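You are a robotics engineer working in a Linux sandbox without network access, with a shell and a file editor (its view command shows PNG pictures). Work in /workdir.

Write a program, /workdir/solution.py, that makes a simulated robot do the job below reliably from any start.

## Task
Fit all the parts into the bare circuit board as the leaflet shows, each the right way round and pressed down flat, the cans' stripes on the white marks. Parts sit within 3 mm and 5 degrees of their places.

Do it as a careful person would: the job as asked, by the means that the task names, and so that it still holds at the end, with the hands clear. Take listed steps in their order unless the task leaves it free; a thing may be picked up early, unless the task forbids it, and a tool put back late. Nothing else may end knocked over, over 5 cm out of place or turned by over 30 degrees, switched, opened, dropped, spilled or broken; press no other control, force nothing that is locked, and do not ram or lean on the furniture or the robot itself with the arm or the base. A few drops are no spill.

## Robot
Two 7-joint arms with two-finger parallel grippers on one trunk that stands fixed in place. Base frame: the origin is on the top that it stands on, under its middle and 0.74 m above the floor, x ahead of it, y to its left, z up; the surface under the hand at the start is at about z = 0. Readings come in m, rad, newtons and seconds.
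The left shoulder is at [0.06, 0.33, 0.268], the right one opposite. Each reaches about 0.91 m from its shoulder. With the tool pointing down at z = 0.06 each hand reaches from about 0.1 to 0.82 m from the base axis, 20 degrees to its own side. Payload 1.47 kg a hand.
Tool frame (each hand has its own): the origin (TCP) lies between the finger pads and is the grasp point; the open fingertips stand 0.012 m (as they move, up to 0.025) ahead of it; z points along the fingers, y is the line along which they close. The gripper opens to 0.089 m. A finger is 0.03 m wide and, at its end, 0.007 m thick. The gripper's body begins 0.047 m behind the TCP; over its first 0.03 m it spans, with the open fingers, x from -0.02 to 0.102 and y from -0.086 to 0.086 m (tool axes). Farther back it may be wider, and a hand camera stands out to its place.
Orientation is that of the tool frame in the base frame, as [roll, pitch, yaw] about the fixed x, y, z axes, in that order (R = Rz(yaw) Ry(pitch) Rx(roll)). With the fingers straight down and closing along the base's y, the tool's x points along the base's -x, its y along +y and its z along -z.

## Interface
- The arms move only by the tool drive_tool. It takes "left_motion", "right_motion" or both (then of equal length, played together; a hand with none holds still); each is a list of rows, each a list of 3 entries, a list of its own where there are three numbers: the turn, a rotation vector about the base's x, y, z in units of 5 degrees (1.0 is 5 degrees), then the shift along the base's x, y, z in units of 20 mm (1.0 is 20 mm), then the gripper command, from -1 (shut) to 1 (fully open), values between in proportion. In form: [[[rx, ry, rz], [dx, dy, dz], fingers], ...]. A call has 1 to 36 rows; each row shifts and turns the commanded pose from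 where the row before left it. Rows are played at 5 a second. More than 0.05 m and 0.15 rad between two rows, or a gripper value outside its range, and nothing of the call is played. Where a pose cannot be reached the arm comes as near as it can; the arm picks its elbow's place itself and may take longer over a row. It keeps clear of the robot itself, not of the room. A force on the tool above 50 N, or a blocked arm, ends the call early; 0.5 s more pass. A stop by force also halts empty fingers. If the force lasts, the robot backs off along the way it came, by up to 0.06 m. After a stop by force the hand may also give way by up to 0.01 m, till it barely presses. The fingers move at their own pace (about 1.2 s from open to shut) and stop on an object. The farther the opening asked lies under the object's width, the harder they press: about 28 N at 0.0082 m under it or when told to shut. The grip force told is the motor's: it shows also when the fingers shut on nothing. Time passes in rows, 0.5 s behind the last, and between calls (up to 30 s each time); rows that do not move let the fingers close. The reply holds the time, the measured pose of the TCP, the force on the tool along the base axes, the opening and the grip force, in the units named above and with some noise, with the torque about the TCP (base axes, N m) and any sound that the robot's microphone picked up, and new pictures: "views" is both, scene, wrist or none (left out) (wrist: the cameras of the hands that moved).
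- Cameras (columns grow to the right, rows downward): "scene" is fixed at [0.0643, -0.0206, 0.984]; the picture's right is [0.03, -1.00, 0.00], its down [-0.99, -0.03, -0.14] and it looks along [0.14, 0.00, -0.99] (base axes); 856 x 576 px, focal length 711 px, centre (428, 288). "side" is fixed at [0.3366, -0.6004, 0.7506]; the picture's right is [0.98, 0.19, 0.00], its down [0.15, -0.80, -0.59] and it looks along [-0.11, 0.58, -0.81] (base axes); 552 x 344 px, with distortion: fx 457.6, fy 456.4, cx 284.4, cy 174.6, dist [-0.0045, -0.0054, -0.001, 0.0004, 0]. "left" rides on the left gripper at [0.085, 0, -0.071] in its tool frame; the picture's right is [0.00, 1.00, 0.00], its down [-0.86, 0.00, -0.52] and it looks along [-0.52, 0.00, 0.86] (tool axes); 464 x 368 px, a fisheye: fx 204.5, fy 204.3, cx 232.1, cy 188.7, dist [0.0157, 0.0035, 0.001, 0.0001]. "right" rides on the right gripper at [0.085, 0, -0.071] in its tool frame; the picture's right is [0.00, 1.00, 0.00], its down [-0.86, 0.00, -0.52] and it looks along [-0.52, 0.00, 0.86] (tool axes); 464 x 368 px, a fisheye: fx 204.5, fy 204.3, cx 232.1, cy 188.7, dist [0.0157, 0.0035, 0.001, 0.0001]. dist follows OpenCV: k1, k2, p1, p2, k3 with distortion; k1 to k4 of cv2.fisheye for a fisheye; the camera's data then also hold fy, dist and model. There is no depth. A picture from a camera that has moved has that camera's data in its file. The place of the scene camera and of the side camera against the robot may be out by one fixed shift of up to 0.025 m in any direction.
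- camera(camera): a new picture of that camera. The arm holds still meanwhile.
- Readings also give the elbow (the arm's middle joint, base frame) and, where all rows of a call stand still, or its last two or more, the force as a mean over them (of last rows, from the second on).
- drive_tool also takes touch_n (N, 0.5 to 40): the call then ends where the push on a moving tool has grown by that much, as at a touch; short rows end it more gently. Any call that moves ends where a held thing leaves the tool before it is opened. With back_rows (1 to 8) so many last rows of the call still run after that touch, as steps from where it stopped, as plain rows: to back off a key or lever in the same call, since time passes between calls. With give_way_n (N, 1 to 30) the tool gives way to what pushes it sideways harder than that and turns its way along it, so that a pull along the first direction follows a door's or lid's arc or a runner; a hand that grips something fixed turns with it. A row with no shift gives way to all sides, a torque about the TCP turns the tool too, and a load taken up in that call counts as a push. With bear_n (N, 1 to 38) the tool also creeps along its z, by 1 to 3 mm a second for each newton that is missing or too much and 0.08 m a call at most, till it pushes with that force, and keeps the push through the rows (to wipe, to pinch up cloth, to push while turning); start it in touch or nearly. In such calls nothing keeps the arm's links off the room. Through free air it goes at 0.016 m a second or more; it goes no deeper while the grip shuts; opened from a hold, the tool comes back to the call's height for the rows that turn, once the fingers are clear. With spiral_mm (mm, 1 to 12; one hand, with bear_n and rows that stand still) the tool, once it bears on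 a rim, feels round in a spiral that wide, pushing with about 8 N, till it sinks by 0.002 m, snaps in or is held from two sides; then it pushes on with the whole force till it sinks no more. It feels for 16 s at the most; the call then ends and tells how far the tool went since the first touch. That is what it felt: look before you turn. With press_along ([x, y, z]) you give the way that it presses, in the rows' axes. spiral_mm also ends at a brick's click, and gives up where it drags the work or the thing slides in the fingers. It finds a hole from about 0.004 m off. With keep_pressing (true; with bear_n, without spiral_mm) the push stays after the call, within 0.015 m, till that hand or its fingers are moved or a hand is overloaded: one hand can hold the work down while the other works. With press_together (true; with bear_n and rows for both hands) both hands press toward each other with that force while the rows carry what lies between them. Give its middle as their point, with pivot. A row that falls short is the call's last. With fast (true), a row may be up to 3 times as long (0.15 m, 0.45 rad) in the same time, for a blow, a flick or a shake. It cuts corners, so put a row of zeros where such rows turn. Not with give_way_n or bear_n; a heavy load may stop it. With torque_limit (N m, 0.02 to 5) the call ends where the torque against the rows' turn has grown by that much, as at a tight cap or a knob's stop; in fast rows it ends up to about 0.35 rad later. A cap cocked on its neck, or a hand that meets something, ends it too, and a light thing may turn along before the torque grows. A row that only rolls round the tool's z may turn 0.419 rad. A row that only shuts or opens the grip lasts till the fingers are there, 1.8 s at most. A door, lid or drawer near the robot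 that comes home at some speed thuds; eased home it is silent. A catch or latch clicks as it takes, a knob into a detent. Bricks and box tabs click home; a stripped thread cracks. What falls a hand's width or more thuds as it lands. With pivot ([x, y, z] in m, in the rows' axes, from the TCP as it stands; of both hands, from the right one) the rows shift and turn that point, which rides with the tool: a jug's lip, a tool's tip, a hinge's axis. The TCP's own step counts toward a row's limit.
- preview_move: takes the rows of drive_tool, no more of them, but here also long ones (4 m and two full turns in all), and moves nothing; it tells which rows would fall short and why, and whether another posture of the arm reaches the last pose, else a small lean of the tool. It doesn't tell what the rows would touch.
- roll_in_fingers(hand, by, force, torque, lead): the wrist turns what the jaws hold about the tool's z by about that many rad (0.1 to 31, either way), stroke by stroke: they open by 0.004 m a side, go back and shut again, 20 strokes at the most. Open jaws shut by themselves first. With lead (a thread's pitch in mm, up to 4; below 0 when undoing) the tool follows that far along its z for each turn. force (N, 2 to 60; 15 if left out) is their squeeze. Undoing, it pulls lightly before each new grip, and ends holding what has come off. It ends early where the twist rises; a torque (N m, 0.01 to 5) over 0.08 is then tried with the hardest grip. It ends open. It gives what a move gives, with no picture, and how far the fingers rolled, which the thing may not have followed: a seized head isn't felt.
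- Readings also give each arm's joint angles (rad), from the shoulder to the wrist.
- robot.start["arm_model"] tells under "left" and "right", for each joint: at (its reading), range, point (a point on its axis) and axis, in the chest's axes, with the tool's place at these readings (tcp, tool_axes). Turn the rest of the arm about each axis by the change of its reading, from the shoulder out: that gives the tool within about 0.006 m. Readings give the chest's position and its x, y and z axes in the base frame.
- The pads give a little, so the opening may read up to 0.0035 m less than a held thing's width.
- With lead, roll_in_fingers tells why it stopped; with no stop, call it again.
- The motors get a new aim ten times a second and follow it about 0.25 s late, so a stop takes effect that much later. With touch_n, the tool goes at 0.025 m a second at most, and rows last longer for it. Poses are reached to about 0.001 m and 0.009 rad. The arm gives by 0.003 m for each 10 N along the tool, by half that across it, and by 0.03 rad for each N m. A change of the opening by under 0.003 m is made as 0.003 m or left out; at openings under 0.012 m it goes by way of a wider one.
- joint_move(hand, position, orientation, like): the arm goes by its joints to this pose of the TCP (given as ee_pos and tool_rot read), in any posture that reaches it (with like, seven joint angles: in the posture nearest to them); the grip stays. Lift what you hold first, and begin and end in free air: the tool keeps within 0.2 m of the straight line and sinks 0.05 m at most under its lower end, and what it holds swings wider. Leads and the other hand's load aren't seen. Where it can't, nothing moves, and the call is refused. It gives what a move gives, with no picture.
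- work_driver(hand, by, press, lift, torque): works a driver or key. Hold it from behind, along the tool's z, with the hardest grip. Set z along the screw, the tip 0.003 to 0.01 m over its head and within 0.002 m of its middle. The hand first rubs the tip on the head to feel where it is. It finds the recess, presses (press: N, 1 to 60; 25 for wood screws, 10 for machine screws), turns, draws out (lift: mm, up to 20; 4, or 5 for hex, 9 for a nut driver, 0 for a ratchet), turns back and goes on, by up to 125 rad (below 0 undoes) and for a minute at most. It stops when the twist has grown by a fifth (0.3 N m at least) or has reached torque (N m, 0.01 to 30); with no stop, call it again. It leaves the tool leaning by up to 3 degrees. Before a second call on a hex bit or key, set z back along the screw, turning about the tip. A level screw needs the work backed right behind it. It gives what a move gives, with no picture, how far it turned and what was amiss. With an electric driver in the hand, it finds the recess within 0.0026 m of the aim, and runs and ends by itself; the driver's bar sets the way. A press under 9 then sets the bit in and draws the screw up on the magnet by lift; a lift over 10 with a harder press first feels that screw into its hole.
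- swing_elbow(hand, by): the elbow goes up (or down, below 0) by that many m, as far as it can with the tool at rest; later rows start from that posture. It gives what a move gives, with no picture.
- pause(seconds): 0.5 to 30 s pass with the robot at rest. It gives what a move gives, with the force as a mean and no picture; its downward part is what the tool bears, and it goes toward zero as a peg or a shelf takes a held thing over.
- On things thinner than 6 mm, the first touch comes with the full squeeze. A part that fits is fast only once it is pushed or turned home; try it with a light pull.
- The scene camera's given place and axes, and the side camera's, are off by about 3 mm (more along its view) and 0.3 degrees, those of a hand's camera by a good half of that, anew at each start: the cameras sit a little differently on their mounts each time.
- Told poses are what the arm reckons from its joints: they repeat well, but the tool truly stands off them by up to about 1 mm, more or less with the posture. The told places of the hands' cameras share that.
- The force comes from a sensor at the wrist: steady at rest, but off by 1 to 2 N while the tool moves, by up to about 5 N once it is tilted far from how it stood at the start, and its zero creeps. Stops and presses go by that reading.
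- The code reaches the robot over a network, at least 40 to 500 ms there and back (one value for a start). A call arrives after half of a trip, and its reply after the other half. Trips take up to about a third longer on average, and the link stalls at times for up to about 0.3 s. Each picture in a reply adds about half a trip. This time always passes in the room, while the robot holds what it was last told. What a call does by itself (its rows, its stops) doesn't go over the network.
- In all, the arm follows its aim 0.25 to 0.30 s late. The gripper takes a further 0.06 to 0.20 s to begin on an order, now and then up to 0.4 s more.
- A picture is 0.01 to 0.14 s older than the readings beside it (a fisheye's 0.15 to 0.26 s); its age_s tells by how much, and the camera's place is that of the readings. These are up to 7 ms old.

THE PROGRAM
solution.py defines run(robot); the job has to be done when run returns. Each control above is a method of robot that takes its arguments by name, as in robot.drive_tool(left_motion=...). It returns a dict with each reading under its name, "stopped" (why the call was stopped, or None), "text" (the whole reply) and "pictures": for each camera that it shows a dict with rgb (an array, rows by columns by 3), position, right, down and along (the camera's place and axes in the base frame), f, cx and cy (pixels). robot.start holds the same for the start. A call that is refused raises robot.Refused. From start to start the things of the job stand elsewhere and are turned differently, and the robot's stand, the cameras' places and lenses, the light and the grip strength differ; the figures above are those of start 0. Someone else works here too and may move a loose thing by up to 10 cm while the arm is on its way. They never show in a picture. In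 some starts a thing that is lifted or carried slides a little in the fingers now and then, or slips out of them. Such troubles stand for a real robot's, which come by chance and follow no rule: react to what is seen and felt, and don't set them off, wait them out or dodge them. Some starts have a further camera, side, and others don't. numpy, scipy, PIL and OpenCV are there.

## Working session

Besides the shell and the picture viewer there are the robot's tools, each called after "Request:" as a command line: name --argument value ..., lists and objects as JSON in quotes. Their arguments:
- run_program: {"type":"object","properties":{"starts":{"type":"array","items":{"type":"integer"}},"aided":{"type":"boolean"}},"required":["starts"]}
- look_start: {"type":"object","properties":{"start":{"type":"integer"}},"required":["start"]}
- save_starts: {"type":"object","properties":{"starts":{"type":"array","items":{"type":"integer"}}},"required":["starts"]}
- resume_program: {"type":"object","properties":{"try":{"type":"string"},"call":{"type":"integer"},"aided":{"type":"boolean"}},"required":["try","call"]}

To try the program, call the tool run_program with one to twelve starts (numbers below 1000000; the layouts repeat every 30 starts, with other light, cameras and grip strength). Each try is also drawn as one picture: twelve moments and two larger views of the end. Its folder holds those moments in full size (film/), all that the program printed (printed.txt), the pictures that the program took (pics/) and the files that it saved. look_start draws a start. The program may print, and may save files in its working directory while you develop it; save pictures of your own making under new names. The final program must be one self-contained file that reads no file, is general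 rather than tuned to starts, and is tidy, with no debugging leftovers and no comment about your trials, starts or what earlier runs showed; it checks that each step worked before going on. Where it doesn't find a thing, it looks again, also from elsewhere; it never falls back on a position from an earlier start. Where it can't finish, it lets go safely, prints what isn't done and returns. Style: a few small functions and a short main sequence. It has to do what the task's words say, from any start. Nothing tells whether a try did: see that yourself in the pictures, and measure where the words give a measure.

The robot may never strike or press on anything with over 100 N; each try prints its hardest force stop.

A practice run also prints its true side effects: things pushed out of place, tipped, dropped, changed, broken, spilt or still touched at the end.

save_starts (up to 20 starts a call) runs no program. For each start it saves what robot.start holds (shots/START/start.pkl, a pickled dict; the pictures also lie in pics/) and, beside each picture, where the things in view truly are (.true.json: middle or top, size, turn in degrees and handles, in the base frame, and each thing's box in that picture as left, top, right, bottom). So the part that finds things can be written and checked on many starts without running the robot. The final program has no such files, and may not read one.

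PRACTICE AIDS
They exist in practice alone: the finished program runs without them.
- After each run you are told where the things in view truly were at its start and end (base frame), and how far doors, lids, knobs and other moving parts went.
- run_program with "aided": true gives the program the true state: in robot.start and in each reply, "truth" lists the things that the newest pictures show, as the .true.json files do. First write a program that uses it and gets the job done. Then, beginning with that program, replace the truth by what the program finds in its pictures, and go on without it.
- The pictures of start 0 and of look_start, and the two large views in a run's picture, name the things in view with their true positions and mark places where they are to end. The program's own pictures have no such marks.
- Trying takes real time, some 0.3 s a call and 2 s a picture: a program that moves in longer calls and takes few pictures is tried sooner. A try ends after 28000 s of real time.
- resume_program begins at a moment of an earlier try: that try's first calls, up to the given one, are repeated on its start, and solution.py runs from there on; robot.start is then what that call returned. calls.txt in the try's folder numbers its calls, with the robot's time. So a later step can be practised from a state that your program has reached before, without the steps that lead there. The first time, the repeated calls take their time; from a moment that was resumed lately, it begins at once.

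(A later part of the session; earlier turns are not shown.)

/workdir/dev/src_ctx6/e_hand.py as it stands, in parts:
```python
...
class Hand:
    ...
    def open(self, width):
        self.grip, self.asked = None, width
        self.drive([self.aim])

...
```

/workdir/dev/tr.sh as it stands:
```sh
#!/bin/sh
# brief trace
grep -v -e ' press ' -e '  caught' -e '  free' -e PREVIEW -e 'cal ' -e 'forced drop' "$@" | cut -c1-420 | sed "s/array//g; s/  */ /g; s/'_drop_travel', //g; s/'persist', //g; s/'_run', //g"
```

```bash
cd /workdir; grep -E '=====| press ' runs/032_start20/trace.txt | cut -c1-260
```

```text
[   0] ===== survey call 0
[ 116] ===== relay K1 call 78
[ 162]  press 6  [-0.2 -0.1  4.9][ 0.1  0.  -0.1] 11.1/0 8.5/0 6.6/1 5.4/4 4.9/6
[ 169]  press 21  [-0.2  0.   2.4][-0.1  0.   0. ] 4.7/10 4.3/12 3.6/15 3.2/18 2.4/22
[ 171]  press 39 SNAP [-0.3  0.  -0.8][ 0.1 -0.3  0. ] 2.0/26 -0.8/23
[ 176] ===== buzzer BZ call 110
[ 219]  press 6  [0.6 0.1 2.7][ 0.3 -0.2  0.2] 12.0/0 9.9/0 7.4/1 5.6/1 4.1/4 2.7/6
[ 223]  press 15 SNAP [0.6 0.3 0.2][ 0.  -0.  -0.1] 1.6/4 0.2/6
[ 223]  press 39 SNAP [0.6 0.3 0.2][ 0.  -0.  -0.1] 
[ 228] ===== small transformer T2 call 141
[ 262]  press 6  [-0.3 -0.3  5.4][-0.1  0.2 -0.1] 11.4/0 9.7/1 8.0/2 6.6/5 5.4/8
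[ 266]  press 21 SNAP [-0.2  0.   3.7][-0.2 -0.  -0. ] 3.7/6
[ 266]  press 39 SNAP [-0.2  0.   3.7][-0.2 -0.  -0. ] 
[ 270] ===== terminal J1 call 167
[ 558]  press 6  [ 0.1 -0.2  5.9][-0.2  0.1  0.1] 11.5/0 9.4/0 7.5/-0 5.9/2 5.9/8
[ 567]  press 6  [-0.8 -0.1  6.1][-0.   0.1  0.1] 10.9/0 8.5/0 6.5/0 6.1/5 6.1/10
[ 572]  press 21  [-0.1 -0.7  5.7][-0.3 -0.3 -0.1] 6.0/12 6.0/15 5.7/21
[ 578]  press 6  [0.3 1.4 6. ][ 0.3 -0.1 -0.1] 10.9/0 8.2/-0 6.5/1 6.0/6
[ 587]  press 6  [-0.5 -1.   6.2][ 0.2 -0.  -0.2] 9.8/0 7.6/0 6.2/2 6.2/8
[ 596]  press 6  [ 1.  -0.9  6.1][-0.   0.1 -0.1] 10.6/0 8.6/0 6.6/0 6.1/4 6.1/9
[ 607]  press 6 SNAP [0.7 0.2 0.4][-0.3 -0.  -0.1] 10.8/0 8.8/0 6.3/1 4.8/3 3.4/4 1.6/4 0.4/8
[ 607]  press 23 SNAP [0.7 0.2 0.4][-0.3 -0.  -0.1] 
[ 607]  press 39 SNAP [0.7 0.2 0.4][-0.3 -0.  -0.1] 
[ 612] ===== film capacitor C5 call 350
[ 642]  press 6  [ 0.3 -0.3  5.1][-0.1  0.  -0.1] 11.2/0 9.2/0 7.0/0 5.9/3 5.3/6 5.1/9
[ 649]  press 21  [-0.   0.1  3.3][-0.3 -0.2 -0.1] 5.0/12 4.8/15 3.5/16 3.3/20
[ 652]  press 39 SNAP [ 0.3 -0.2 -0.7][-0.2  0.   0. ] 2.8/23 2.3/26 -0.7/25
[ 657] ===== film capacitor C6 call 382
[ 685]  press 6  [ 0.4 -0.1  5.1][ 0.1  0.  -0.1] 11.7/0 9.1/0 7.2/0 6.1/1 5.1/6
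[ 691]  press 21 SNAP [ 0.3  0.  -0.3][-0.5  0.1  0.1] 5.2/8 3.3/10 2.7/12 -0.3/11
[ 691]  press 39 SNAP [ 0.3  0.  -0.3][-0.5  0.1  0.1] 
[ 696] ===== fuse F1 call 410
[ 738]  press 6  [0.5 0.4 5.8][ 0. -0.  0.] 11.3/0 9.5/0 7.7/1 6.3/4 5.8/6
[ 746]  press 21  [0.5 0.1 3.3][ 0.3  0.1 -0.1] 5.8/10 5.8/15 5.5/18 3.4/18 3.3/21
[ 748]  press 39 SNAP [ 1.2  0.1 -3.3][0.  0.2 0.2] 2.5/24 1.1/24 -3.3/20
[ 754] ===== fuse F2 call 446
[ 788]  press 6  [-0.2  0.4  5.4][0.  0.1 0. ] 11.4/-0 9.2/0 7.1/1 6.3/4 5.4/6
[ 795]  press 21  [-0.   0.3  3.4][ 0.  -0.1  0.1] 5.1/9 5.0/13 4.7/16 3.8/19 3.3/22
[ 799]  press 39 SNAP [ 0.9 -0.3 -3.6][ 0.2 -0.1  0. ] 2.4/23 0.8/24 -0.1/25 -3.7/21
[ 804] ===== black can C1 call 480
[ 841]  press 6  [0.3 0.1 5.1][-0.1 -0.1  0.2] 11.5/-0 8.9/-0 7.4/1 5.7/2 5.1/7
[ 847]  press 15 SNAP [ 0.2  0.2 -0.1][ 0.3 -0.1 -0.1] 4.1/8 3.4/10 2.6/12 -0.1/11
[ 847]  press 39 SNAP [ 0.2  0.2 -0.1][ 0.3 -0.1 -0.1] 
[ 852] ===== black can C2 call 511
[ 885]  press 6  [ 0.6 -0.1  3.8][-0.1 -0.2  0.1] 11.7/-0 9.4/0 6.9/1 6.0/3 5.1/5 3.8/7
[ 894]  press 6  [-0.1  0.2  4.6][ 0.  -0.1  0. ] 7.8/-0 6.1/2 4.9/4 4.6/8
[ 898]  press 15 SNAP [ 0.3 -0.1  1.1][-0.1  0.   0.2] 3.3/7 1.1/5
[ 898]  press 39 SNAP [ 0.3 -0.1  1.1][-0.1  0.   0.2] 
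[ 902] ===== black can C3 call 549
[ 935]  press 6  [ 0.6 -0.1  5.2][0.  0.  0.2] 11.7/0 9.5/-0 7.2/1 5.7/4 5.2/6
[ 941]  press 15 SNAP [ 0.6 -0.1 -0.2][ 0.2 -0.3  0. ] 5.4/9 4.9/12 2.4/12 -0.2/10
[ 941]  press 39 SNAP [ 0.6 -0.1 -0.2][ 0.2 -0.3  0. ] 
[ 946] ===== control card U1 call 580
[ 987]  press 6  [ 0.1 -0.2  4.1][-0.  0.  0.] 11.9/0 9.7/0 7.1/0 5.6/2 4.7/4 4.1/7
[ 992]  press 21 SNAP [ 0.  -0.  -0.3][-0.2 -0.1  0. ] 3.0/9 2.8/10 -0.3/9
[ 992]  press 39 SNAP [ 0.  -0.  -0.3][-0.2 -0.1  0. ] 
[ 997] ===== heat sink Q1 call 610
[1041]  press 6  [-0.3 -0.3  5.2][-0.3  0.1  0.1] 11.4/-0 8.6/-0 7.1/2 5.8/4 5.2/8
[1048]  press 21 SNAP [-0.2 -0.4  0.2][ 0.2 -0.2  0. ] 5.0/7 3.9/10 3.4/14 2.9/18 0.2/15
[1048]  press 39 SNAP [-0.2 -0.4  0.2][ 0.2 -0.2  0. ] 
[1054] ===== heat sink Q2 call 643
[1084]  press 6  [-0.3  0.   4.9][-0.3  0.2  0.1] 10.7/0 8.7/-0 6.8/2 5.8/4 4.9/8
[1092]  press 21 SNAP [-0.1 -0.2  0.4][ 0.4 -0.1 -0.1] 4.8/9 3.9/12 3.3/15 2.9/18 0.4/17
[1092]  press 39 SNAP [-0.1 -0.2  0.4][ 0.4 -0.1 -0.1] 
[1097] ===== brown can C4 call 672
[1138]  press 6  [ 0.2 -0.   5.3][ 0.1 -0.1  0.1] 11.4/0 9.1/-0 7.2/0 7.0/4 5.3/7
[1144]  press 15  [0.5 0.1 4.7][-0.2  0.3 -0. ] 4.8/9 4.8/13 4.7/16
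[1150]  press 6  [ 0.2 -0.1  6.8][ 0.1  0.1 -7.8] 8.8/0 6.8/1 6.8/5 6.8/9
[1156]  press 17  [ 0.7 -0.4  4.8][-0.3 -0.2 -7.8] 5.8/9 4.8/9 4.8/13 4.8/19
[1159]  press 39 SNAP [-0.3 -0.3 -1.2][-0.4 -0.2 -7.9] 4.8/22 4.7/25 -1.2/17
[1164] ===== inductor L1 call 719
[1198]  press 6  [0.5 0.1 4.9][-0.2 -0.2 -0.1] 10.8/0 9.0/0 7.0/1 5.9/3 4.9/6
[1206]  press 21  [ 0.2 -0.2  2.5][-0.1  0.   0. ] 4.9/6 4.7/12 4.5/15 3.2/16 2.8/19 2.5/22
[1208]  press 39 SNAP [ 0.3  0.1 -0.7][-0.2 -0.1  0. ] -0.7/20
[1213] ===== large transformer T1 call 751
[1249]  press 6  [-0.   0.   4.8][ 0.2  0.1 -0.1] 10.9/-0 9.1/-0 6.7/-0 5.3/2 4.8/6
[1254]  press 21 SNAP [-0.2  0.2  0.5][-0.1 -0.3 -0.1] 4.0/7 3.0/9 0.5/8
[1254]  press 39 SNAP [-0.2  0.2  0.5][-0.1 -0.3 -0.1] 
[1260] ===== clearing away call 779
```

```bash
cd /workdir; ls runs/032_start20 runs/035_start8; head -c 1500 runs/035_start8/calls.txt; ls runs/035_start8/film | head -20; ls runs/035_start8/pics | tail -5; du -sh runs; df -h . | tail -1
```

```text
runs/032_start20:
calls.txt
film.png
log.pkl
printed.txt
solution.py
trace.txt

runs/035_start8:
calls.txt
film.png
printed.txt
solution.py
trace.txt
1 3.5 s drive_tool
2 6.2 s drive_tool
3 7.7 s drive_tool
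4 8.0 s camera
5 10.2 s drive_tool
6 11.7 s drive_tool
7 12.0 s camera
8 14.3 s drive_tool
9 15.9 s drive_tool
10 16.3 s camera
11 17.9 s drive_tool
12 19.4 s drive_tool
13 19.9 s camera
14 21.8 s drive_tool
15 23.3 s drive_tool
16 23.6 s camera
17 27.2 s drive_tool
18 28.7 s drive_tool
19 29.1 s camera
20 32.5 s drive_tool
21 34.1 s drive_tool
22 34.4 s camera
23 35.5 s preview_move
24 43.4 s drive_tool
25 44.9 s drive_tool
26 45.3 s camera
27 45.8 s preview_move
28 48.2 s drive_tool
29 49.7 s drive_tool
30 50.0 s camera
31 50.5 s preview_move
32 53.3 s drive_tool
33 54.9 s drive_tool
34 55.2 s camera
35 55.6 s preview_move
36 58.7 s drive_tool
37 60.2 s drive_tool
38 60.6 s camera
39 64.9 s drive_tool
40 65.9 s drive_tool
41 68.0 s joint_move
42 72.8 s drive_tool
43 74.3 s drive_tool
44 74.7 s camera
45 76.8 s drive_tool
46 78.2 s drive_tool
47 78.6 s camera
48 80.9 s drive_tool
49 82.3 s drive_tool
50 82.7 s camera
51 84.3 s drive_tool
52 85.8 s drive_tool
53 86.2 s camera
54 88.2 s drive_tool
55 89.7 s drive_tool
56 90.1 s camera
57 93.6 s drive_tool
58 95.0 s drive_tool
59 95.3 s camera
60 98.8 s drive_tool
61 100.2 s drive_tool
62 100.6 s camera
63 101.7 s preview_move
64 109.8 s drive_tool
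65 111.2 s drive_tool
66 111.5 s camera
67 112.0 s preview_move
68 114.5 s drive_tool
69 116.0 s drive_tool
70 116.4 s camera
71 116.9 s preview_move
72 119.8 s drive_tool
73 121.3 s drive_tool
74 121.7 s camera
75 122.1 s prev1014M	runs
/dev/vda        252G  2.6G   79G   4% /ls: cannot access 'runs/035_start8/film': No such file or directory
ls: cannot access 'runs/035_start8/pics': No such file or directory
```

```bash
cd /workdir; export OMP_NUM_THREADS=1 OPENBLAS_NUM_THREADS=1; ls -la runs/*/log.pkl; cat dev/t.py | head -60; cat dev/nominal.py
```

```text
-rw-r--r-- 1 agent agent  7732914 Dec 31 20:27 runs/004_start0/log.pkl
-rw-r--r-- 1 agent agent 21144214 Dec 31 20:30 runs/005_start0/log.pkl
-rw-r--r-- 1 agent agent  4907994 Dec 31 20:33 runs/006_start0/log.pkl
-rw-r--r-- 1 agent agent  4043077 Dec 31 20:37 runs/008_start0/log.pkl
-rw-r--r-- 1 agent agent 18767403 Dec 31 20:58 runs/013_start0/log.pkl
-rw-r--r-- 1 agent agent 18766942 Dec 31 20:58 runs/013_start1/log.pkl
-rw-r--r-- 1 agent agent 18785577 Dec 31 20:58 runs/013_start2/log.pkl
-rw-r--r-- 1 agent agent 18777934 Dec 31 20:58 runs/013_start3/log.pkl
-rw-r--r-- 1 agent agent 36121810 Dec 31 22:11 runs/014_start4/log.pkl
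-rw-r--r-- 1 agent agent 37719462 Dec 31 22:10 runs/014_start5/log.pkl
-rw-r--r-- 1 agent agent 35775511 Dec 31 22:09 runs/014_start6/log.pkl
-rw-r--r-- 1 agent agent 38749073 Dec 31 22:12 runs/014_start7/log.pkl
-rw-r--r-- 1 agent agent 38757522 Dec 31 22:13 runs/014_start8/log.pkl
-rw-r--r-- 1 agent agent 38223394 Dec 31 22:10 runs/014_start9/log.pkl
-rw-r--r-- 1 agent agent  6711166 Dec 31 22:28 runs/015_start0/log.pkl
-rw-r--r-- 1 agent agent   516144 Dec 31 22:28 runs/015_start10/log.pkl
-rw-r--r-- 1 agent agent  9293186 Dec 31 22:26 runs/015_start11/log.pkl
-rw-r--r-- 1 agent agent  2580756 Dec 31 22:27 runs/015_start12/log.pkl
-rw-r--r-- 1 agent agent  3613421 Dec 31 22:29 runs/015_start13/log.pkl
-rw-r--r-- 1 agent agent  6710872 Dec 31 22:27 runs/015_start14/log.pkl
-rw-r--r-- 1 agent agent  5678825 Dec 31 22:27 runs/015_start15/log.pkl
-rw-r--r-- 1 agent agent  2064703 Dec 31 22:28 runs/015_start16/log.pkl
-rw-r--r-- 1 agent agent  2064804 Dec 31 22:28 runs/015_start17/log.pkl
-rw-r--r-- 1 agent agent  4129729 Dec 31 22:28 runs/015_start18/log.pkl
-rw-r--r-- 1 agent agent        5 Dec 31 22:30 runs/015_start19/log.pkl
-rw-r--r-- 1 agent agent  1548317 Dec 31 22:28 runs/015_start30/log.pkl
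-rw-r--r-- 1 agent agent 38188200 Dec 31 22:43 runs/016_start4/log.pkl
-rw-r--r-- 1 agent agent 30975703 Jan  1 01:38 runs/017_start5/log.pkl
-rw-r--r-- 1 agent agent 30975703 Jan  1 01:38 runs/017_start6/log.pkl
-rw-r--r-- 1 agent agent 30975703 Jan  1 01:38 runs/017_start9/log.pkl
-rw-r--r-- 1 agent agent 25778755 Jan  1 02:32 runs/018_start1/log.pkl
-rw-r--r-- 1 agent agent 26810271 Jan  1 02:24 runs/018_start2/log.pkl
-rw-r--r-- 1 agent agent        5 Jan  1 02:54 runs/019_start1/log.pkl
-rw-r--r-- 1 agent agent        5 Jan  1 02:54 runs/019_start2/log.pkl
-rw-r--r-- 1 agent agent        5 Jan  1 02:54 runs/019_start3/log.pkl
-rw-r--r-- 1 agent agent        5 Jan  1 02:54 runs/019_start7/log.pkl
-rw-r--r-- 1 agent agent 22169774 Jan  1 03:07 runs/020_start1/log.pkl
-rw-r--r-- 1 agent agent 22685344 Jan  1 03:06 runs/020_start2/log.pkl
-rw-r--r-- 1 agent agent 22170022 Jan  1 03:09 runs/020_start7/log.pkl
-rw-r--r-- 1 agent agent        5 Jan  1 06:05 runs/024_start1/log.pkl
-rw-r--r-- 1 agent agent 23200901 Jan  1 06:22 runs/025_start1/log.pkl
-rw-r--r-- 1 agent agent 14435247 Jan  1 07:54 runs/026_start3/log.pkl
-rw-r--r-- 1 agent agent 32998397 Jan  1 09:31 runs/028_start4/log.pkl
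-rw-r--r-- 1 agent agent 37639728 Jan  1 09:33 runs/028_start8/log.pkl
-rw-r--r-- 1 agent agent 13404040 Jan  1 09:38 runs/029_start6/log.pkl
-rw-r--r-- 1 agent agent        5 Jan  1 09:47 runs/030_start6/log.pkl
-rw-r--r-- 1 agent agent 29904260 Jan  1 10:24 runs/031_start7/log.pkl
-rw-r--r-- 1 agent agent 31966765 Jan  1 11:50 runs/032_start0/log.pkl
-rw-r--r-- 1 agent agent 31451135 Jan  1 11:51 runs/032_start20/log.pkl
-rw-r--r-- 1 agent agent 31451136 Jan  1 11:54 runs/032_start21/log.pkl
-rw-r--r-- 1 agent agent 32482783 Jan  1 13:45 runs/033_start8/log.pkl
-rw-r--r-- 1 agent agent 34029909 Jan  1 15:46 runs/035_start6/log.pkl
import pickle,sys,glob,time
for f in sorted(glob.glob('/workdir/src/[a-y]_*.py')): exec(compile(open(f).read(),f,'exec'))
np.set_printoptions(precision=2,suppress=True,linewidth=200)
SRC=dict(K1=(.198,-.223),BZ=(.198,.163),T2=(.198,.225),J1=(.198,.287),C5=(.198,-.285),C6=(.198,-.347),F1=(.26,.225),F2=(.26,.287),C1=(.26,.163),C2=(.322,.225),C3=(.322,.287),U1=(.26,-.223),Q1=(.322,-.232),Q2=(.322,-.338),C4=(.26,-.347),L1=(.26,-.291),T1=(.322,.16))
SITE={s.name:s for s in LEAFLET}
def pics(run): return [r for r in pickle.load(open('/workdir/runs/%s/log.pkl'%run,'rb')) if r.get('tag') and r.get('pictures')]
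g=lambda r:list(r['pictures'].values())[0]
def tool(r,arm): return pose(r[arm+'_ee_pos'],Rotation.from_euler('xyz',r[arm+'_tool_rot']).as_matrix())
def sheet(ims,cols,f):
    n=max(i.shape[0] for i in ims);m=max(i.shape[1] for i in ims);rows=-(-len(ims)//cols);M=np.zeros((rows*n,cols*m,3),np.uint8)
    for k,i in enumerate(ims): M[k//cols*n:k//cols*n+i.shape[0],k%cols*m:k%cols*m+i.shape[1]]=i
    cv2.imwrite(f,M[...,::-1])
def overlay(kind,frame,view,n=300,others=(),margin=0.004,text=None,gamma=0.75):
    mid=carried(frame,kind.middle);ahead=unit(mid-view.place);a=unit(np.cross(ahead,view.axes[:,1]));b=np.cross(ahead,a)
    t=np.linspace(-1,1,n)*(kind.radius+margin);P=mid+np.dstack(np.meshgrid(t,t))@np.array([a,b])
    im=(255*(np.clip(view.sample(P),0,255)/255)**gamma).astype(np.uint8);rays=unit(P-view.place)
    for sol,fr,col in [(kind.whole,frame,(0,255,255))]+[(s,f,(255,0,255)) for s,f in others]:
        f=cast(sol,fr,view.place,rays)[0].reshape(n,n);e=np.zeros((n,n),bool);e[1:]|=f[1:]!=f[:-1];e[:,1:]|=f[:,1:]!=f[:,:-1]
        im[e]=(0.45*im[e]+0.55*np.array(col)).astype(np.uint8)
    if text: im=np.ascontiguousarray(im);cv2.putText(im,text,(3,14),0,0.45,(255,255,0),1)
    return im
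import os
CAL=pickle.load(open('/workdir/dev/cal.pkl','rb')) if os.path.exists('/workdir/dev/cal.pkl') else {}
def home(k): return pose([*SRC[k],MAT_TOP],turn(Z,-90))
def wire(view,things,scale=2,gamma=0.7):
    im=np.ascontiguousarray(cv2.resize((255*(view.rgb/255)**gamma).astype(np.uint8),None,fx=scale,fy=scale,interpolation=cv2.INTER_CUBIC))
    for s,F in things:
        C=s.corners;on=np.abs(C@s.normals.T-s.offsets)<2e-5
        for i in range(len(C)):
            for j in range(i):
                if (on[i]&on[j]).sum()>=2:
                    p=view.pixels(carried(F,np.linspace(C[i],C[j],12)));cv2.polylines(im,[((p+.5)*scale*16-8).astype(np.int32)],False,(255,255,0),1,cv2.LINE_AA,4)
    return im
def evid(kind,frame,view,n=110):
    mid=carried(frame,kind.middle);view=view.weighed(kind,mid);ahead=unit(mid-view.place);a=unit(np.cross(ahead,view.axes[:,1]));b=np.cross(ahead,a)
    t=np.linspace(-1,1,n)*(kind.radius+.004);P=mid+np.dstack(np.meshgrid(t,t))@np.array([a,b])
    im=np.clip(view.sample(P),0,255).astype(np.uint8);f=cast(kind.body,frame,view.place,unit(P-view.place))[0].reshape(n,n)
    mats=np.array([kind.materials.index(s.material) for s in kind.body]);r,c=view.cells(P)
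    E=np.where(f>=0,view.evidence[mats[f//6],r,c],view.evidence[mats].max(0)[r,c])*view.open[r,c]
    e=np.repeat(np.clip((E+2)*64,0,255).astype(np.uint8)[...,None],3,2)
    m=np.zeros((n,n),bool);m[1:]|=f[1:]//6!=f[:-1]//6;m[:,1:]|=f[:,1:]//6!=f[:,:-1]//6;e[m]=(255,0,0)
    return np.vstack([im[::-1,::-1],e[::-1,::-1]])
NOM=pose([.085,0,-.071],Rotation.from_matrix(np.array([[0,1,0],[-.856,0,-.517],[-.517,0,.856]]).T).as_matrix())
def view_of(r,mount=None):
    return View(g(r),r['tool'],r['mount'] if mount is None else mount).without([(s,r['tool']) for s in fingers(max(r['opening'],0))])
def recal(run):
    L=pics(run);out={}
    for arm in('left','right'):
        V=[view_of(r,NOM) for r in L if r['arm']==arm and r['tag'][1]=='calibrate']
        out[arm]=fit_board(V,pose([.245,-.03,.0196],turn(Z,-90)),NOM,(6*MM,3*MM,1*MM),1)
    for r in L: r['board'],r['mount']=out[r['arm']][:2]
    return L,out
def dsc(F,ref): return '%s%s'%(((F[:3,3]-ref[:3,3])*1000).round(1),np.degrees(turn_between(ref,F)).round(1))
TRUE_BOARD=pose([.245,-.03,.02],turn(Z,-90))
def crop(kind,F,v,n=230,edges=True,margin=.003):
    mid=carried(F,kind.middle);a=unit(mid-v.place);b=unit(np.cross(a,Z));c=np.cross(a,b)
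    t=np.linspace(-1,1,n)*(kind.radius+margin);P=mid+np.dstack(np.meshgrid(t,t))@np.array([b,c])
    im=np.ascontiguousarray((255*(np.clip(v.sample(P),0,255)/255)**.7).astype(np.uint8))
    if edges:
        f=cast(kind.whole,F,v.place,unit(P-v.place))[0].reshape(n,n);e=np.zeros((n,n),bool);e[1:]|=f[1:]!=f[:-1];e[:,1:]|=f[:,1:]!=f[:,:-1]
exec(open('/workdir/dev/t.py').read())
r=[r for r in pics('031_start7') if r['loose']][0];b=bench_of(r)
b.loose={SITE[k]:home(k) for k in SRC}
for h in b.hands: h.aim=pointing_down(HUB)
for s in LEAFLET:
    seen=b.loose.pop(s);places=[lambda h:seen,lambda h:h.board@seat(s)]
    O=sorted(grip_options(b,b.hands,upright_grips(s.kind,s.kind.tip),places),key=lambda o:o.cost)
    print(s.name,' | '.join('%.2f %s h%.0f/%.0f w%.0f tip%.1f cl%.1f/%.1f'%(o.cost,o.hand.name[0],*map(o.hand.heading,o.tools),o.grip.width*1e3,1e3*carried(inverse(o.grip.held),fingertip(o.grip.width)*Z)[2],*[1e3*clearance(t,o.grip.width,b.obstacles(o.hand)) for t in o.tools]) for o in O[:3]))
    b.seated.append(s)
```

```bash
cd /workdir; export OMP_NUM_THREADS=1 OPENBLAS_NUM_THREADS=1; python3 - <<'E'
import pickle,numpy as np
for run in ['032_start20','032_start21','032_start0','031_start7']:
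    L=pickle.load(open('runs/%s/log.pkl'%run,'rb'))
    last={}
    for r in L:
        for t in r['truth'] or []:
            c=np.array(t['centre'])
            if .18<c[0]<.31 and -.135<c[1]<.075: last[(t['name'][:14],round(c[0]*100),round(c[1]*100))]=(t['yaw'],t.get('tilt'),np.round(c*1000).tolist())
    print(run,last)
E
```

```text
032_start20 {('blue relay', 21, -11): (-90.0, 0, [207.0, -112.0, 25.0]), ('round buzzer', 22, 0): (-90.0, 1, [217.0, -4.0, 22.0]), ('small transfor', 21, 2): (-90.0, 0, [207.0, 22.0, 27.0]), ('green terminal', 28, 2): (-180.0, 44, [280.0, 24.0, 166.0]), ('green terminal', 21, 5): (-90.0, 1, [207.0, 54.0, 26.0]), ('red film capac', 23, -8): (-90.0, 0, [226.0, -76.0, 27.0]), ('red film capac', 20, -8): (-90.0, 0, [203.0, -76.0, 27.0]), ('orange blade f', 28, 5): (-90.0, 1, [279.0, 54.0, 31.0]), ('orange blade f', 25, 5): (-90.0, 1, [253.0, 54.0, 31.0]), ('black can capa', 29, 2): (-90.0, 0, [286.0, 22.0, 60.0]), ('black can capa', 28, 2): (-90.0, 0, [285.0, 22.0, 30.0]), ('black can capa', 26, 2): (-90.0, 1, [261.0, 22.0, 31.0]), ('black can capa', 24, 2): (-90.0, 0, [237.0, 22.0, 30.0]), ('green control ', 20, -3): (-90.0, 0, [202.0, -34.0, 31.0]), ('heat sink', 29, -3): (-90.0, 1, [289.0, -26.0, 36.0]), ('heat sink', 29, -9): (-90.0, 1, [289.0, -94.0, 36.0]), ('brown can capa', 26, -8): (-90.0, 1, [255.0, -76.0, 37.0]), ('copper ring in', 25, -11): (-90.0, 0, [249.0, -114.0, 36.0])}
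032_start21 {('blue relay', 21, -11): (-90.0, 0, [207.0, -112.0, 25.0]), ('round buzzer', 22, 0): (-90.0, 3, [217.0, -4.0, 23.0]), ('small transfor', 21, 2): (-90.0, 0, [207.0, 22.0, 26.0]), ('green terminal', 28, 2): (-180.0, 44, [280.0, 23.0, 163.0]), ('green terminal', 21, 5): (-90.0, 0, [207.0, 54.0, 27.0]), ('red film capac', 23, -8): (-90.0, 0, [226.0, -76.0, 27.0]), ('red film capac', 20, -8): (-90.0, 0, [203.0, -76.0, 27.0]), ('orange blade f', 28, 5): (-90.0, 0, [279.0, 54.0, 31.0]), ('orange blade f', 25, 5): (-90.0, 1, [253.0, 54.0, 31.0]), ('black can capa', 28, 2): (-90.0, 0, [285.0, 22.0, 30.0]), ('black can capa', 26, 2): (-90.0, 1, [261.0, 22.0, 30.0]), ('black can capa', 24, 2): (-90.0, 0, [237.0, 22.0, 30.0]), ('green control ', 20, -3): (-90.0, 0, [202.0, -34.0, 31.0]), ('heat sink', 29, -3): (-90.0, 0, [289.0, -26.0, 36.0]), ('heat sink', 29, -9): (-90.0, 1, [289.0, -94.0, 36.0]), ('brown can capa', 25, -8): (-90.0, 0, [252.0, -75.0, 67.0]), ('brown can capa', 26, -8): (-90.0, 0, [255.0, -76.0, 37.0]), ('copper ring in', 25, -11): (-90.0, 0, [249.0, -114.0, 36.0])}
032_start0 {('blue relay', 21, -11): (-90.0, 0, [207.0, -112.0, 25.0]), ('round buzzer', 22, 0): (-90.0, 0, [217.0, -4.0, 22.0]), ('small transfor', 21, 2): (-90.0, 0, [207.0, 22.0, 26.0]), ('green terminal', 28, 2): (-180.0, 45, [280.0, 24.0, 165.0]), ('green terminal', 21, 5): (-90.0, 1, [207.0, 54.0, 26.0]), ('red film capac', 23, -8): (-90.0, 0, [226.0, -76.0, 27.0]), ('red film capac', 20, -8): (-90.0, 0, [203.0, -76.0, 27.0]), ('orange blade f', 28, 5): (-90.0, 0, [279.0, 54.0, 31.0]), ('orange blade f', 25, 5): (-90.0, 1, [253.0, 54.0, 31.0]), ('black can capa', 29, 2): (-90.0, 0, [286.0, 22.0, 60.0]), ('black can capa', 28, 2): (-90.0, 1, [285.0, 22.0, 31.0]), ('black can capa', 26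, 2): (-90.0, 0, [261.0, 22.0, 30.0]), ('black can capa', 24, 2): (-90.0, 1, [237.0, 22.0, 31.0]), ('green control ', 20, -3): (-90.0, 0, [202.0, -34.0, 32.0]), ('heat sink', 29, -3): (-90.0, 1, [289.0, -26.0, 36.0]), ('heat sink', 29, -9): (-90.0, 0, [289.0, -94.0, 36.0]), ('brown can capa', 26, -8): (-90.0, 0, [255.0, -76.0, 37.0]), ('copper ring in', 25, -11): (-90.0, 0, [249.0, -114.0, 37.0])}
031_start7 {('blue relay', 21, -11): (-90.0, 1, [207.0, -112.0, 25.0]), ('round buzzer', 22, 0): (-90.0, 0, [217.0, -4.0, 22.0]), ('small transfor', 21, 2): (-90.0, 0, [207.0, 22.0, 27.0]), ('green terminal', 28, 2): (-180.0, 44, [280.0, 24.0, 165.0]), ('green terminal', 21, 5): (-90.0, 0, [207.0, 54.0, 26.0]), ('red film capac', 23, -8): (-90.0, 0, [226.0, -76.0, 27.0]), ('red film capac', 20, -8): (-90.0, 1, [203.0, -76.0, 27.0]), ('orange blade f', 28, 5): (-90.0, 0, [279.0, 54.0, 31.0]), ('orange blade f', 25, 5): (-90.0, 0, [253.0, 54.0, 31.0]), ('black can capa', 28, 2): (-90.0, 0, [285.0, 22.0, 31.0]), ('black can capa', 26, 2): (-90.0, 1, [261.0, 22.0, 31.0]), ('black can capa', 24, 2): (-90.0, 0, [237.0, 22.0, 31.0]), ('green control ', 20, -3): (-90.0, 1, [202.0, -34.0, 31.0]), ('heat sink', 29, -3): (-90.0, 3, [290.0, -26.0, 36.0]), ('heat sink', 29, -9): (-90.0, 0, [289.0, -94.0, 36.0]), ('brown can capa', 26, -8): (-90.0, 0, [255.0, -76.0, 37.0]), ('copper ring in', 25, -11): (-90.0, 0, [249.0, -114.0, 36.0])}
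```

```bash
cd /workdir; for f in runs/035_start5 runs/035_start9 runs/033_start*; do sed -n '/===== U1/,/===== [A-TV-Z]/p' $f/trace.txt | sh dev/tr.sh | cut -c1-300; done
```

```text
[ 442] ===== U1 call 220
[ 442] choose left [(0.05, 'l', 250, 40, '*'), (0.08, 'l', 250, 40), (0.11, 'l', 70, 40)] 0.05
[ 455] confirm [ 260. -222.8 13.7][ 0. 0. -0.2] -> [ 260.1 -223.6 13.7][-0. -0. -0.2]
[ 465] closed 40.0 40.0 [-0.2 0. -0.4] [ 0.2 -0.3 0.3] 
[ 468] DROPPED at [203.6 -34.2 129.5]
[ 488] spots [[146.0, 25.0, 2.0], [276.0, -116.0, 22.0]]
[ 524] lying 6 1.27 (([145.7, 24.4, 2.5]), 'z', ([83.8, 54.3, -4.9]), 'x', ([ 54.4, -83.9, 0. ])) [('green contro', -57.0, 94, [143.0, 23.0, 3.0])]
[ 524] choose left [(1.11, 'l', 288, 40, '*'), (1.12, 'r', 224, 40), (1.15, 'r', 224, 40)] 1.11
[ 563] STOPPED 275 stopped in row 10 (left hand): the force on the tool changed by as much as was asked; the commanded pose now lies on the row's line, as far along as t
[ 565] closed 40.0 40.0 [ 0.4 0. -0.2] [-0.9 0.2 3.7] flat
[ 566] TROUBLE the part has to be laid in the open first [] ['fit', 'take_lying']
[ 566] choose left [(0.47, 'l', 69, 40, '*'), (0.47, 'l', 160, 40), (0.47, 'l', 250, 40)] 0.47
[ 578] STOPPED 279 stopped in row 36 (left hand): the held thing left the tool; the commanded pose is now the measured one
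[ 578] TROUBLE the part slipped out of the fingers [] ['lay_down', 'travel', 'move', 'drive']
[ 593] spots [[287.0, -107.0, 21.0], [267.0, 53.0, 21.0], [268.0, -36.0, 22.0]]
[ 634] lying 6 0.18 (([ 286.5, -110.8, 14. ]), 'z', ([90.4, 4.9, 42.4]), 'x', ([-2.2, 99.7, -6.9])) []
[ 700] lying 6 0.22 (([280. , 56.1, 17.8]), 'z', ([ -0.5, -100. , -0.3]), 'x', ([100. , -0.5, -0.3])) []
[ 764] lying 6 -0.26 (([286.4, -44.7, 21.5]), 'z', ([-93.8, -6.9, 34. ]), 'x', ([ 4.2, -99.5, -8.7])) []
[ 880] spots [[198.0, -22.0, 22.0], [194.0, -19.0, 20.0]]
[ 917] lying 6 0.28 (([198.6, -21.5, 22.7]), 'z', ([-81.5, 57.7, -4.9]), 'x', ([57.7, 81.6, 0. ])) [('green contro', 54.0, 94, [201.0, -22.0, 23.0])]
[ 989] lying 6 0.25 (([198. , -20.8, 23.2]), 'z', ([-81.5, 57.7, -4.9]), 'x', ([57.8, 81.6, 0. ])) [('green contro', 54.0, 94, [201.0, -22.0, 23.0])]
[ 989] choose right [(0.35, 'r', 278, 40, '*'), (0.36, 'l', 212, 40), (0.45, 'r', 278, 34)] 0.35
[1028] STOPPED 499 stopped in row 11 (right hand): the force on the tool changed by as much as was asked; the commanded pose now lies on the row's line, as far along as 
[1030] closed 40.0 40.0 [ 0.6 0. -1.3] [1. 1.5 3.9] flat
[1056] held [ 0.8 -0.2 0.8][-1.3 -1.1 -0.4] [('green contro', 0.0, 46, [279.0, 24.0, 165.0])]
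[1069] closed 40.0 40.0 [-0.8 0. 0.5] [0.2 0. 0.2] 
[1107] ===== L1 call 544
[ 907] ===== U1 call 488
[ 907] choose left [(0.11, 'l', 250, 40, '*'), (0.13, 'l', 250, 40), (0.14, 'l', 250, 40)] 0.11
[ 919] confirm [ 260.1 -222.6 14.2][0. 0. 0.1] -> [ 261.1 -222.7 14.2][-0. -0. 0.1]
[ 928] closed 40.0 40.0 [0.2 0. 0.6] [ 0.5 -0.2 0.5] 
[ 932] DROPPED at [215.2 -71.7 130.2]
[ 951] spots [[215.0, -184.0, 10.0], [216.0, -185.0, 8.0], [284.0, -107.0, 20.0], [287.0, -2.0, 16.0]]
[ 988] lying 6 1.65 (([ 215.8, -184. , 10.8]), 'z', ([99.9, 0.7, 3.4]), 'x', ([ 1.2, 84.1, -54. ])) [('green contro', 89.0, 89, [212.0, -184.0, 12.0])]
[ 988] choose left [(1.58, 'l', 164, 34, '*'), (1.71, 'r', 136, 34), (1.72, 'l', 163, 28)] 1.58
[1034] TROUBLE the fingers did not close on the part as planned [(([ 211.9, -171.7, 27. ]), ([ 0.6, 0. , -0.2])), (([ 212.3, -172.3, 28.5]), ([ 0.8, -0.5, 1.3])), 28.1] [] ['fit', 'take_lying', 'pick_up', 'close_on']
[1074] lying 6 1.66 (([ 208.9, -184.2, 10.9]), 'z', ([ 98.6, -12.5, 10.9]), 'x', ([ 16.4, 83.2, -53.1])) [('green contro', 79.0, 85, [205.0, -184.0, 12.0])]
[1074] choose left [(2.01, 'l', 156, 28, '*'), (2.08, 'l', 163, 34), (2.16, 'l', 336, 28)] 2.01
[1120] closed 28.0 28.1 [ 0.4 0. -0. ] [ 0.4 -0.1 0. ] 
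[1121] TROUBLE the part has to be laid in the open first [] ['fit', 'take_lying']
[1121] choose left [(0.45, 'l', 69, 28, '*'), (0.45, 'l', 159, 28), (0.45, 'l', 251, 28)] 0.45
[1136] laid [ 277.4 -223.7 130.5]
[1164] lying 6 1.78 (([ 261.2, -223.3, 15.9]), 'z', ([ -5.6, -99.8, -0. ]), 'x', ([99.6, -5.5, 7. ])) [('green contro', -4.0, 90, [260.0, -220.0, 17.0])]
[1208] choose right [(0.88, 'r', 125, 40, '*'), (0.91, 'l', 336, 40), (1.11, 'r', 125, 40)] 0.88
[1218] closed 40.0 40.0 [ 0.3 0. -0.1] [ 0.6 -0.6 1.5] 
[1234] STOPPED 626 stopped in row 3 (right hand): the held thing left the tool; the commanded pose is now the measured one
[1234] heard: thud
[1234] TROUBLE the left hand did not get where it was sent [('[ 0.3 64.1 64.3][-0. 3.7 4.2]', ([279.4, 58.3, 196.3]), 51, ([ 1. , -1.2, -0.7, 2.9, 0. , 0.8, -2.5]), ["left joints allow a turn about the tool's z of: [1.396, -6.283]", 'heard: thud', 'stopped in row 3 (right hand): the held thing left 
[1236] TROUBLE the part slipped out of the fingers [] ['fit', 'take_lying', 'hand_over', 'drive']
[1264] spots [[269.0, 115.0, 6.0], [286.0, -93.0, 20.0], [481.0, -286.0, 6.0], [243.0, 48.0, 18.0]]
[1297] lying 6 1.67 (([268.7, 113.6, 6. ]), 'z', ([ 19.7, -89.8, -39.4]), 'x', ([98. , 17.7, 8.8])) [('green contro', 10.0, 111, [268.0, 116.0, 8.0])]
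[1297] choose right [(1.33, 'r', 144, 40, '*'), (1.62, 'l', 327, 40), (1.64, 'r', 144, 40)] 1.33
[1344] TROUBLE the fingers did not close on the part as planned [(([265.5, 117.3, 34.5]), ([ 0.7, -1.4, 2.1])), (([262.7, 114.6, 39.9]), ([ -7.7, -13.8, 17.9])), 23.9] [] ['fit', 'take_lying', 'pick_up', 'close_on']
[1382] lying 6 1.66 (([277. , 112.9, 6.2]), 'z', ([ 25.5, -88.2, -39.6]), 'x', ([96.7, 23.9, 9. ])) [('green contro', 14.0, 112, [276.0, 115.0, 8.0])]
[1382] choose right [(1.83, 'r', 140, 40, '*'), (1.85, 'r', 140, 40), (1.86, 'r', 154, 45)] 1.83
[1427] STOPPED 705 stopped in row 1 (right hand): the held thing left the tool; the commanded pose is now the measured one
[1429] TROUBLE the fingers did not close on the part as planned [(([274.4, 117.1, 34.6]), ([ 0. , -3.7, 3.9])), (([274.9, 116.5, 38.6]), ([ 0.7, -4. , 6.8])), 0.0] [] ['fit', 'take_lying', 'pick_up', 'close_on']
[1463] lying 6 1.63 (([262.1, 111.4, 5.8]), 'z', ([ 15. , -92.5, -34.9]), 'x', ([98.8, 12.5, 9.3])) [('green contro', 7.0, 109, [262.0, 114.0, 7.0])]
[1463] choose right [(1.8, 'r', 155, 43, '*'), (1.81, 'l', 137, 43), (1.86, 'r', 155, 43)] 1.8
[1508] closed 43.2 42.8 [-0.2 0. 0.5] [ 0.3 -0.5 1.2] 
[1509] TROUBLE the part has to be laid in the open first [] ['fit', 'take_lying']
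[ 103] ===== U1 call 77
[ 103] choose left [(0.05, 'l', 250, 40, '*'), (0.08, 'l', 250, 40), (0.11, 'l', 70, 40)] 0.05
[ 125] confirm [ 260.4 -222.5 14.7][ 0. 0. -0.] -> [ 260.1 -223.1 14.7][-0. -0. -0.]
[ 134] closed 40.0 40.0 [-0.5 0. 0.1] [0. 0. 0.7]
[ 138] DROPPED at [203.7 -34.2 130. ]
[ 157] spots [[275.0, -115.0, 24.0], [149.0, 44.0, 2.0]]
[ 199] lying 6 0.09 (([ 278.5, -122.2, 11.5]), 'z', ([-13.4, -48.2, 86.6]), 'x', ([96.7, 12.6, 21.9])) []
[ 268] lying 6 1.09 (([148.6, 42. , 2.6]), 'z', ([-15.1, -98.9, 0. ]), 'x', ([ 98.6, -15. , 7. ])) [('green contro', -9.0, 90, [149.0, 45.0, 3.0])]
[ 268] choose left [(1.34, 'l', 244, 34, '*'), (1.37, 'r', 265, 34), (1.4, 'l', 243, 34)] 1.34
[ 309] closed 34.0 34.1 [-0. 0. -0.2] [0.1 0.7 0.6]
[ 310] TROUBLE the part has to be laid in the open first [] ['fit', 'take_lying']
[ 310] choose left [(0.41, 'l', 70, 34, '*'), (0.41, 'l', 159, 34), (0.41, 'l', 250, 34)] 0.41
[ 330] laid [ 265.1 -226.8 130.3]
[ 352] spots [[284.0, 7.0, 25.0], [252.0, 10.0, 25.0], [277.0, 59.0, 27.0], [284.0, -25.0, 20.0]]
[ 392] lying 6 -0.35 (([269.8, 27. , 43.7]), 'z', ([ 55.5, -14.4, 82. ]), 'x', ([-16.1, 94.8, 27.5])) []
[ 456] lying 6 -0.29 (([274.3, 2.9, 23.7]), 'z', ([-83.9, -54.4, 0. ]), 'x', ([ 54.3, -83.7, 7. ])) []
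[ 521] lying 6 -0.08 (([280.5, 57.2, 19.6]), 'z', ([ -3.1, -99.7, 7.2]), 'x', ([99.7, -3.6, -6.6])) []
[ 635] spots [[265.0, -225.0, 16.0]]
[ 672] lying 6 1.58 (([ 264.6, -224.5, 16.6]), 'z', ([ 0.4, 100. , -0. ]), 'x', ([-99.8, 0.4, 7. ])) [('green contro', 180.0, 90, [265.0, -228.0, 17.0])]
[ 718] choose right [(0.72, 'r', 294, 40, '*'), (0.73, 'l', 160, 40), (0.79, 'l', 160, 40)] 0.72
[ 738] TROUBLE the fingers did not close on the part as planned [] ['fit', 'take_lying', 'pick_up', 'close_on']
[ 763] spots [[254.0, -210.0, 15.0]]
[ 803] lying 6 1.59 (([ 254.1, -209.6, 16.7]), 'z', ([-11.8, 99.3, -0. ]), 'x', ([-99.1, -11.8, 7. ])) [('green contro', -173.0, 90, [255.0, -212.0, 17.0])]
[ 849] choose right [(0.68, 'r', 291, 40, '*'), (0.72, 'l', 167, 40), (0.72, 'l', 167, 40)] 0.68
[ 869] TROUBLE the fingers did not close on the part as planned [] ['fit', 'take_lying', 'pick_up', 'close_on']
[ 894] spots [[260.0, -209.0, 17.0], [255.0, 131.0, 1.0]]
[ 933] lying 6 1.59 (([ 259.6, -208.3, 16.7]), 'z', ([-7.2, 99.7, -0. ]), 'x', ([-99.5, -7.2, 7. ])) [('green contro', -176.0, 90, [260.0, -211.0, 17.0])]
[ 979] choose right [(0.68, 'r', 293, 40), (0.73, 'l', 164, 40), (0.75, 'l', 164, 40)] 0.83
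[ 999] TROUBLE the fingers did not close on the part as planned [] ['fit', 'take_lying', 'pick_up', 'close_on']
[1026] spots [[245.0, -208.0, 16.0], [286.0, -110.0, 23.0], [274.0, -118.0, 30.0]]
[1069] lying 6 1.61 (([ 244.9, -207.7, 16.8]), 'z', ([-15.7, 98.8, -0. ]), 'x', ([-98.5, -15.7, 7. ])) [('green contro', -171.0, 90, [246.0, -211.0, 17.0])]
[1069] choose left [(0.69, 'l', 170, 40, '*'), (0.71, 'r', 290, 40), (0.72, 'l', 170, 40)] 0.69
[1114] closed 40.0 40.0 [-0.2 0. 0.2] [0.1 0.4 0.5]
[1145] held [ 0.4 -0.3 -0.1][-0.6 -0.1 1.3] [('green contro', 1.0, 45, [281.0, -26.0, 163.0])]
```

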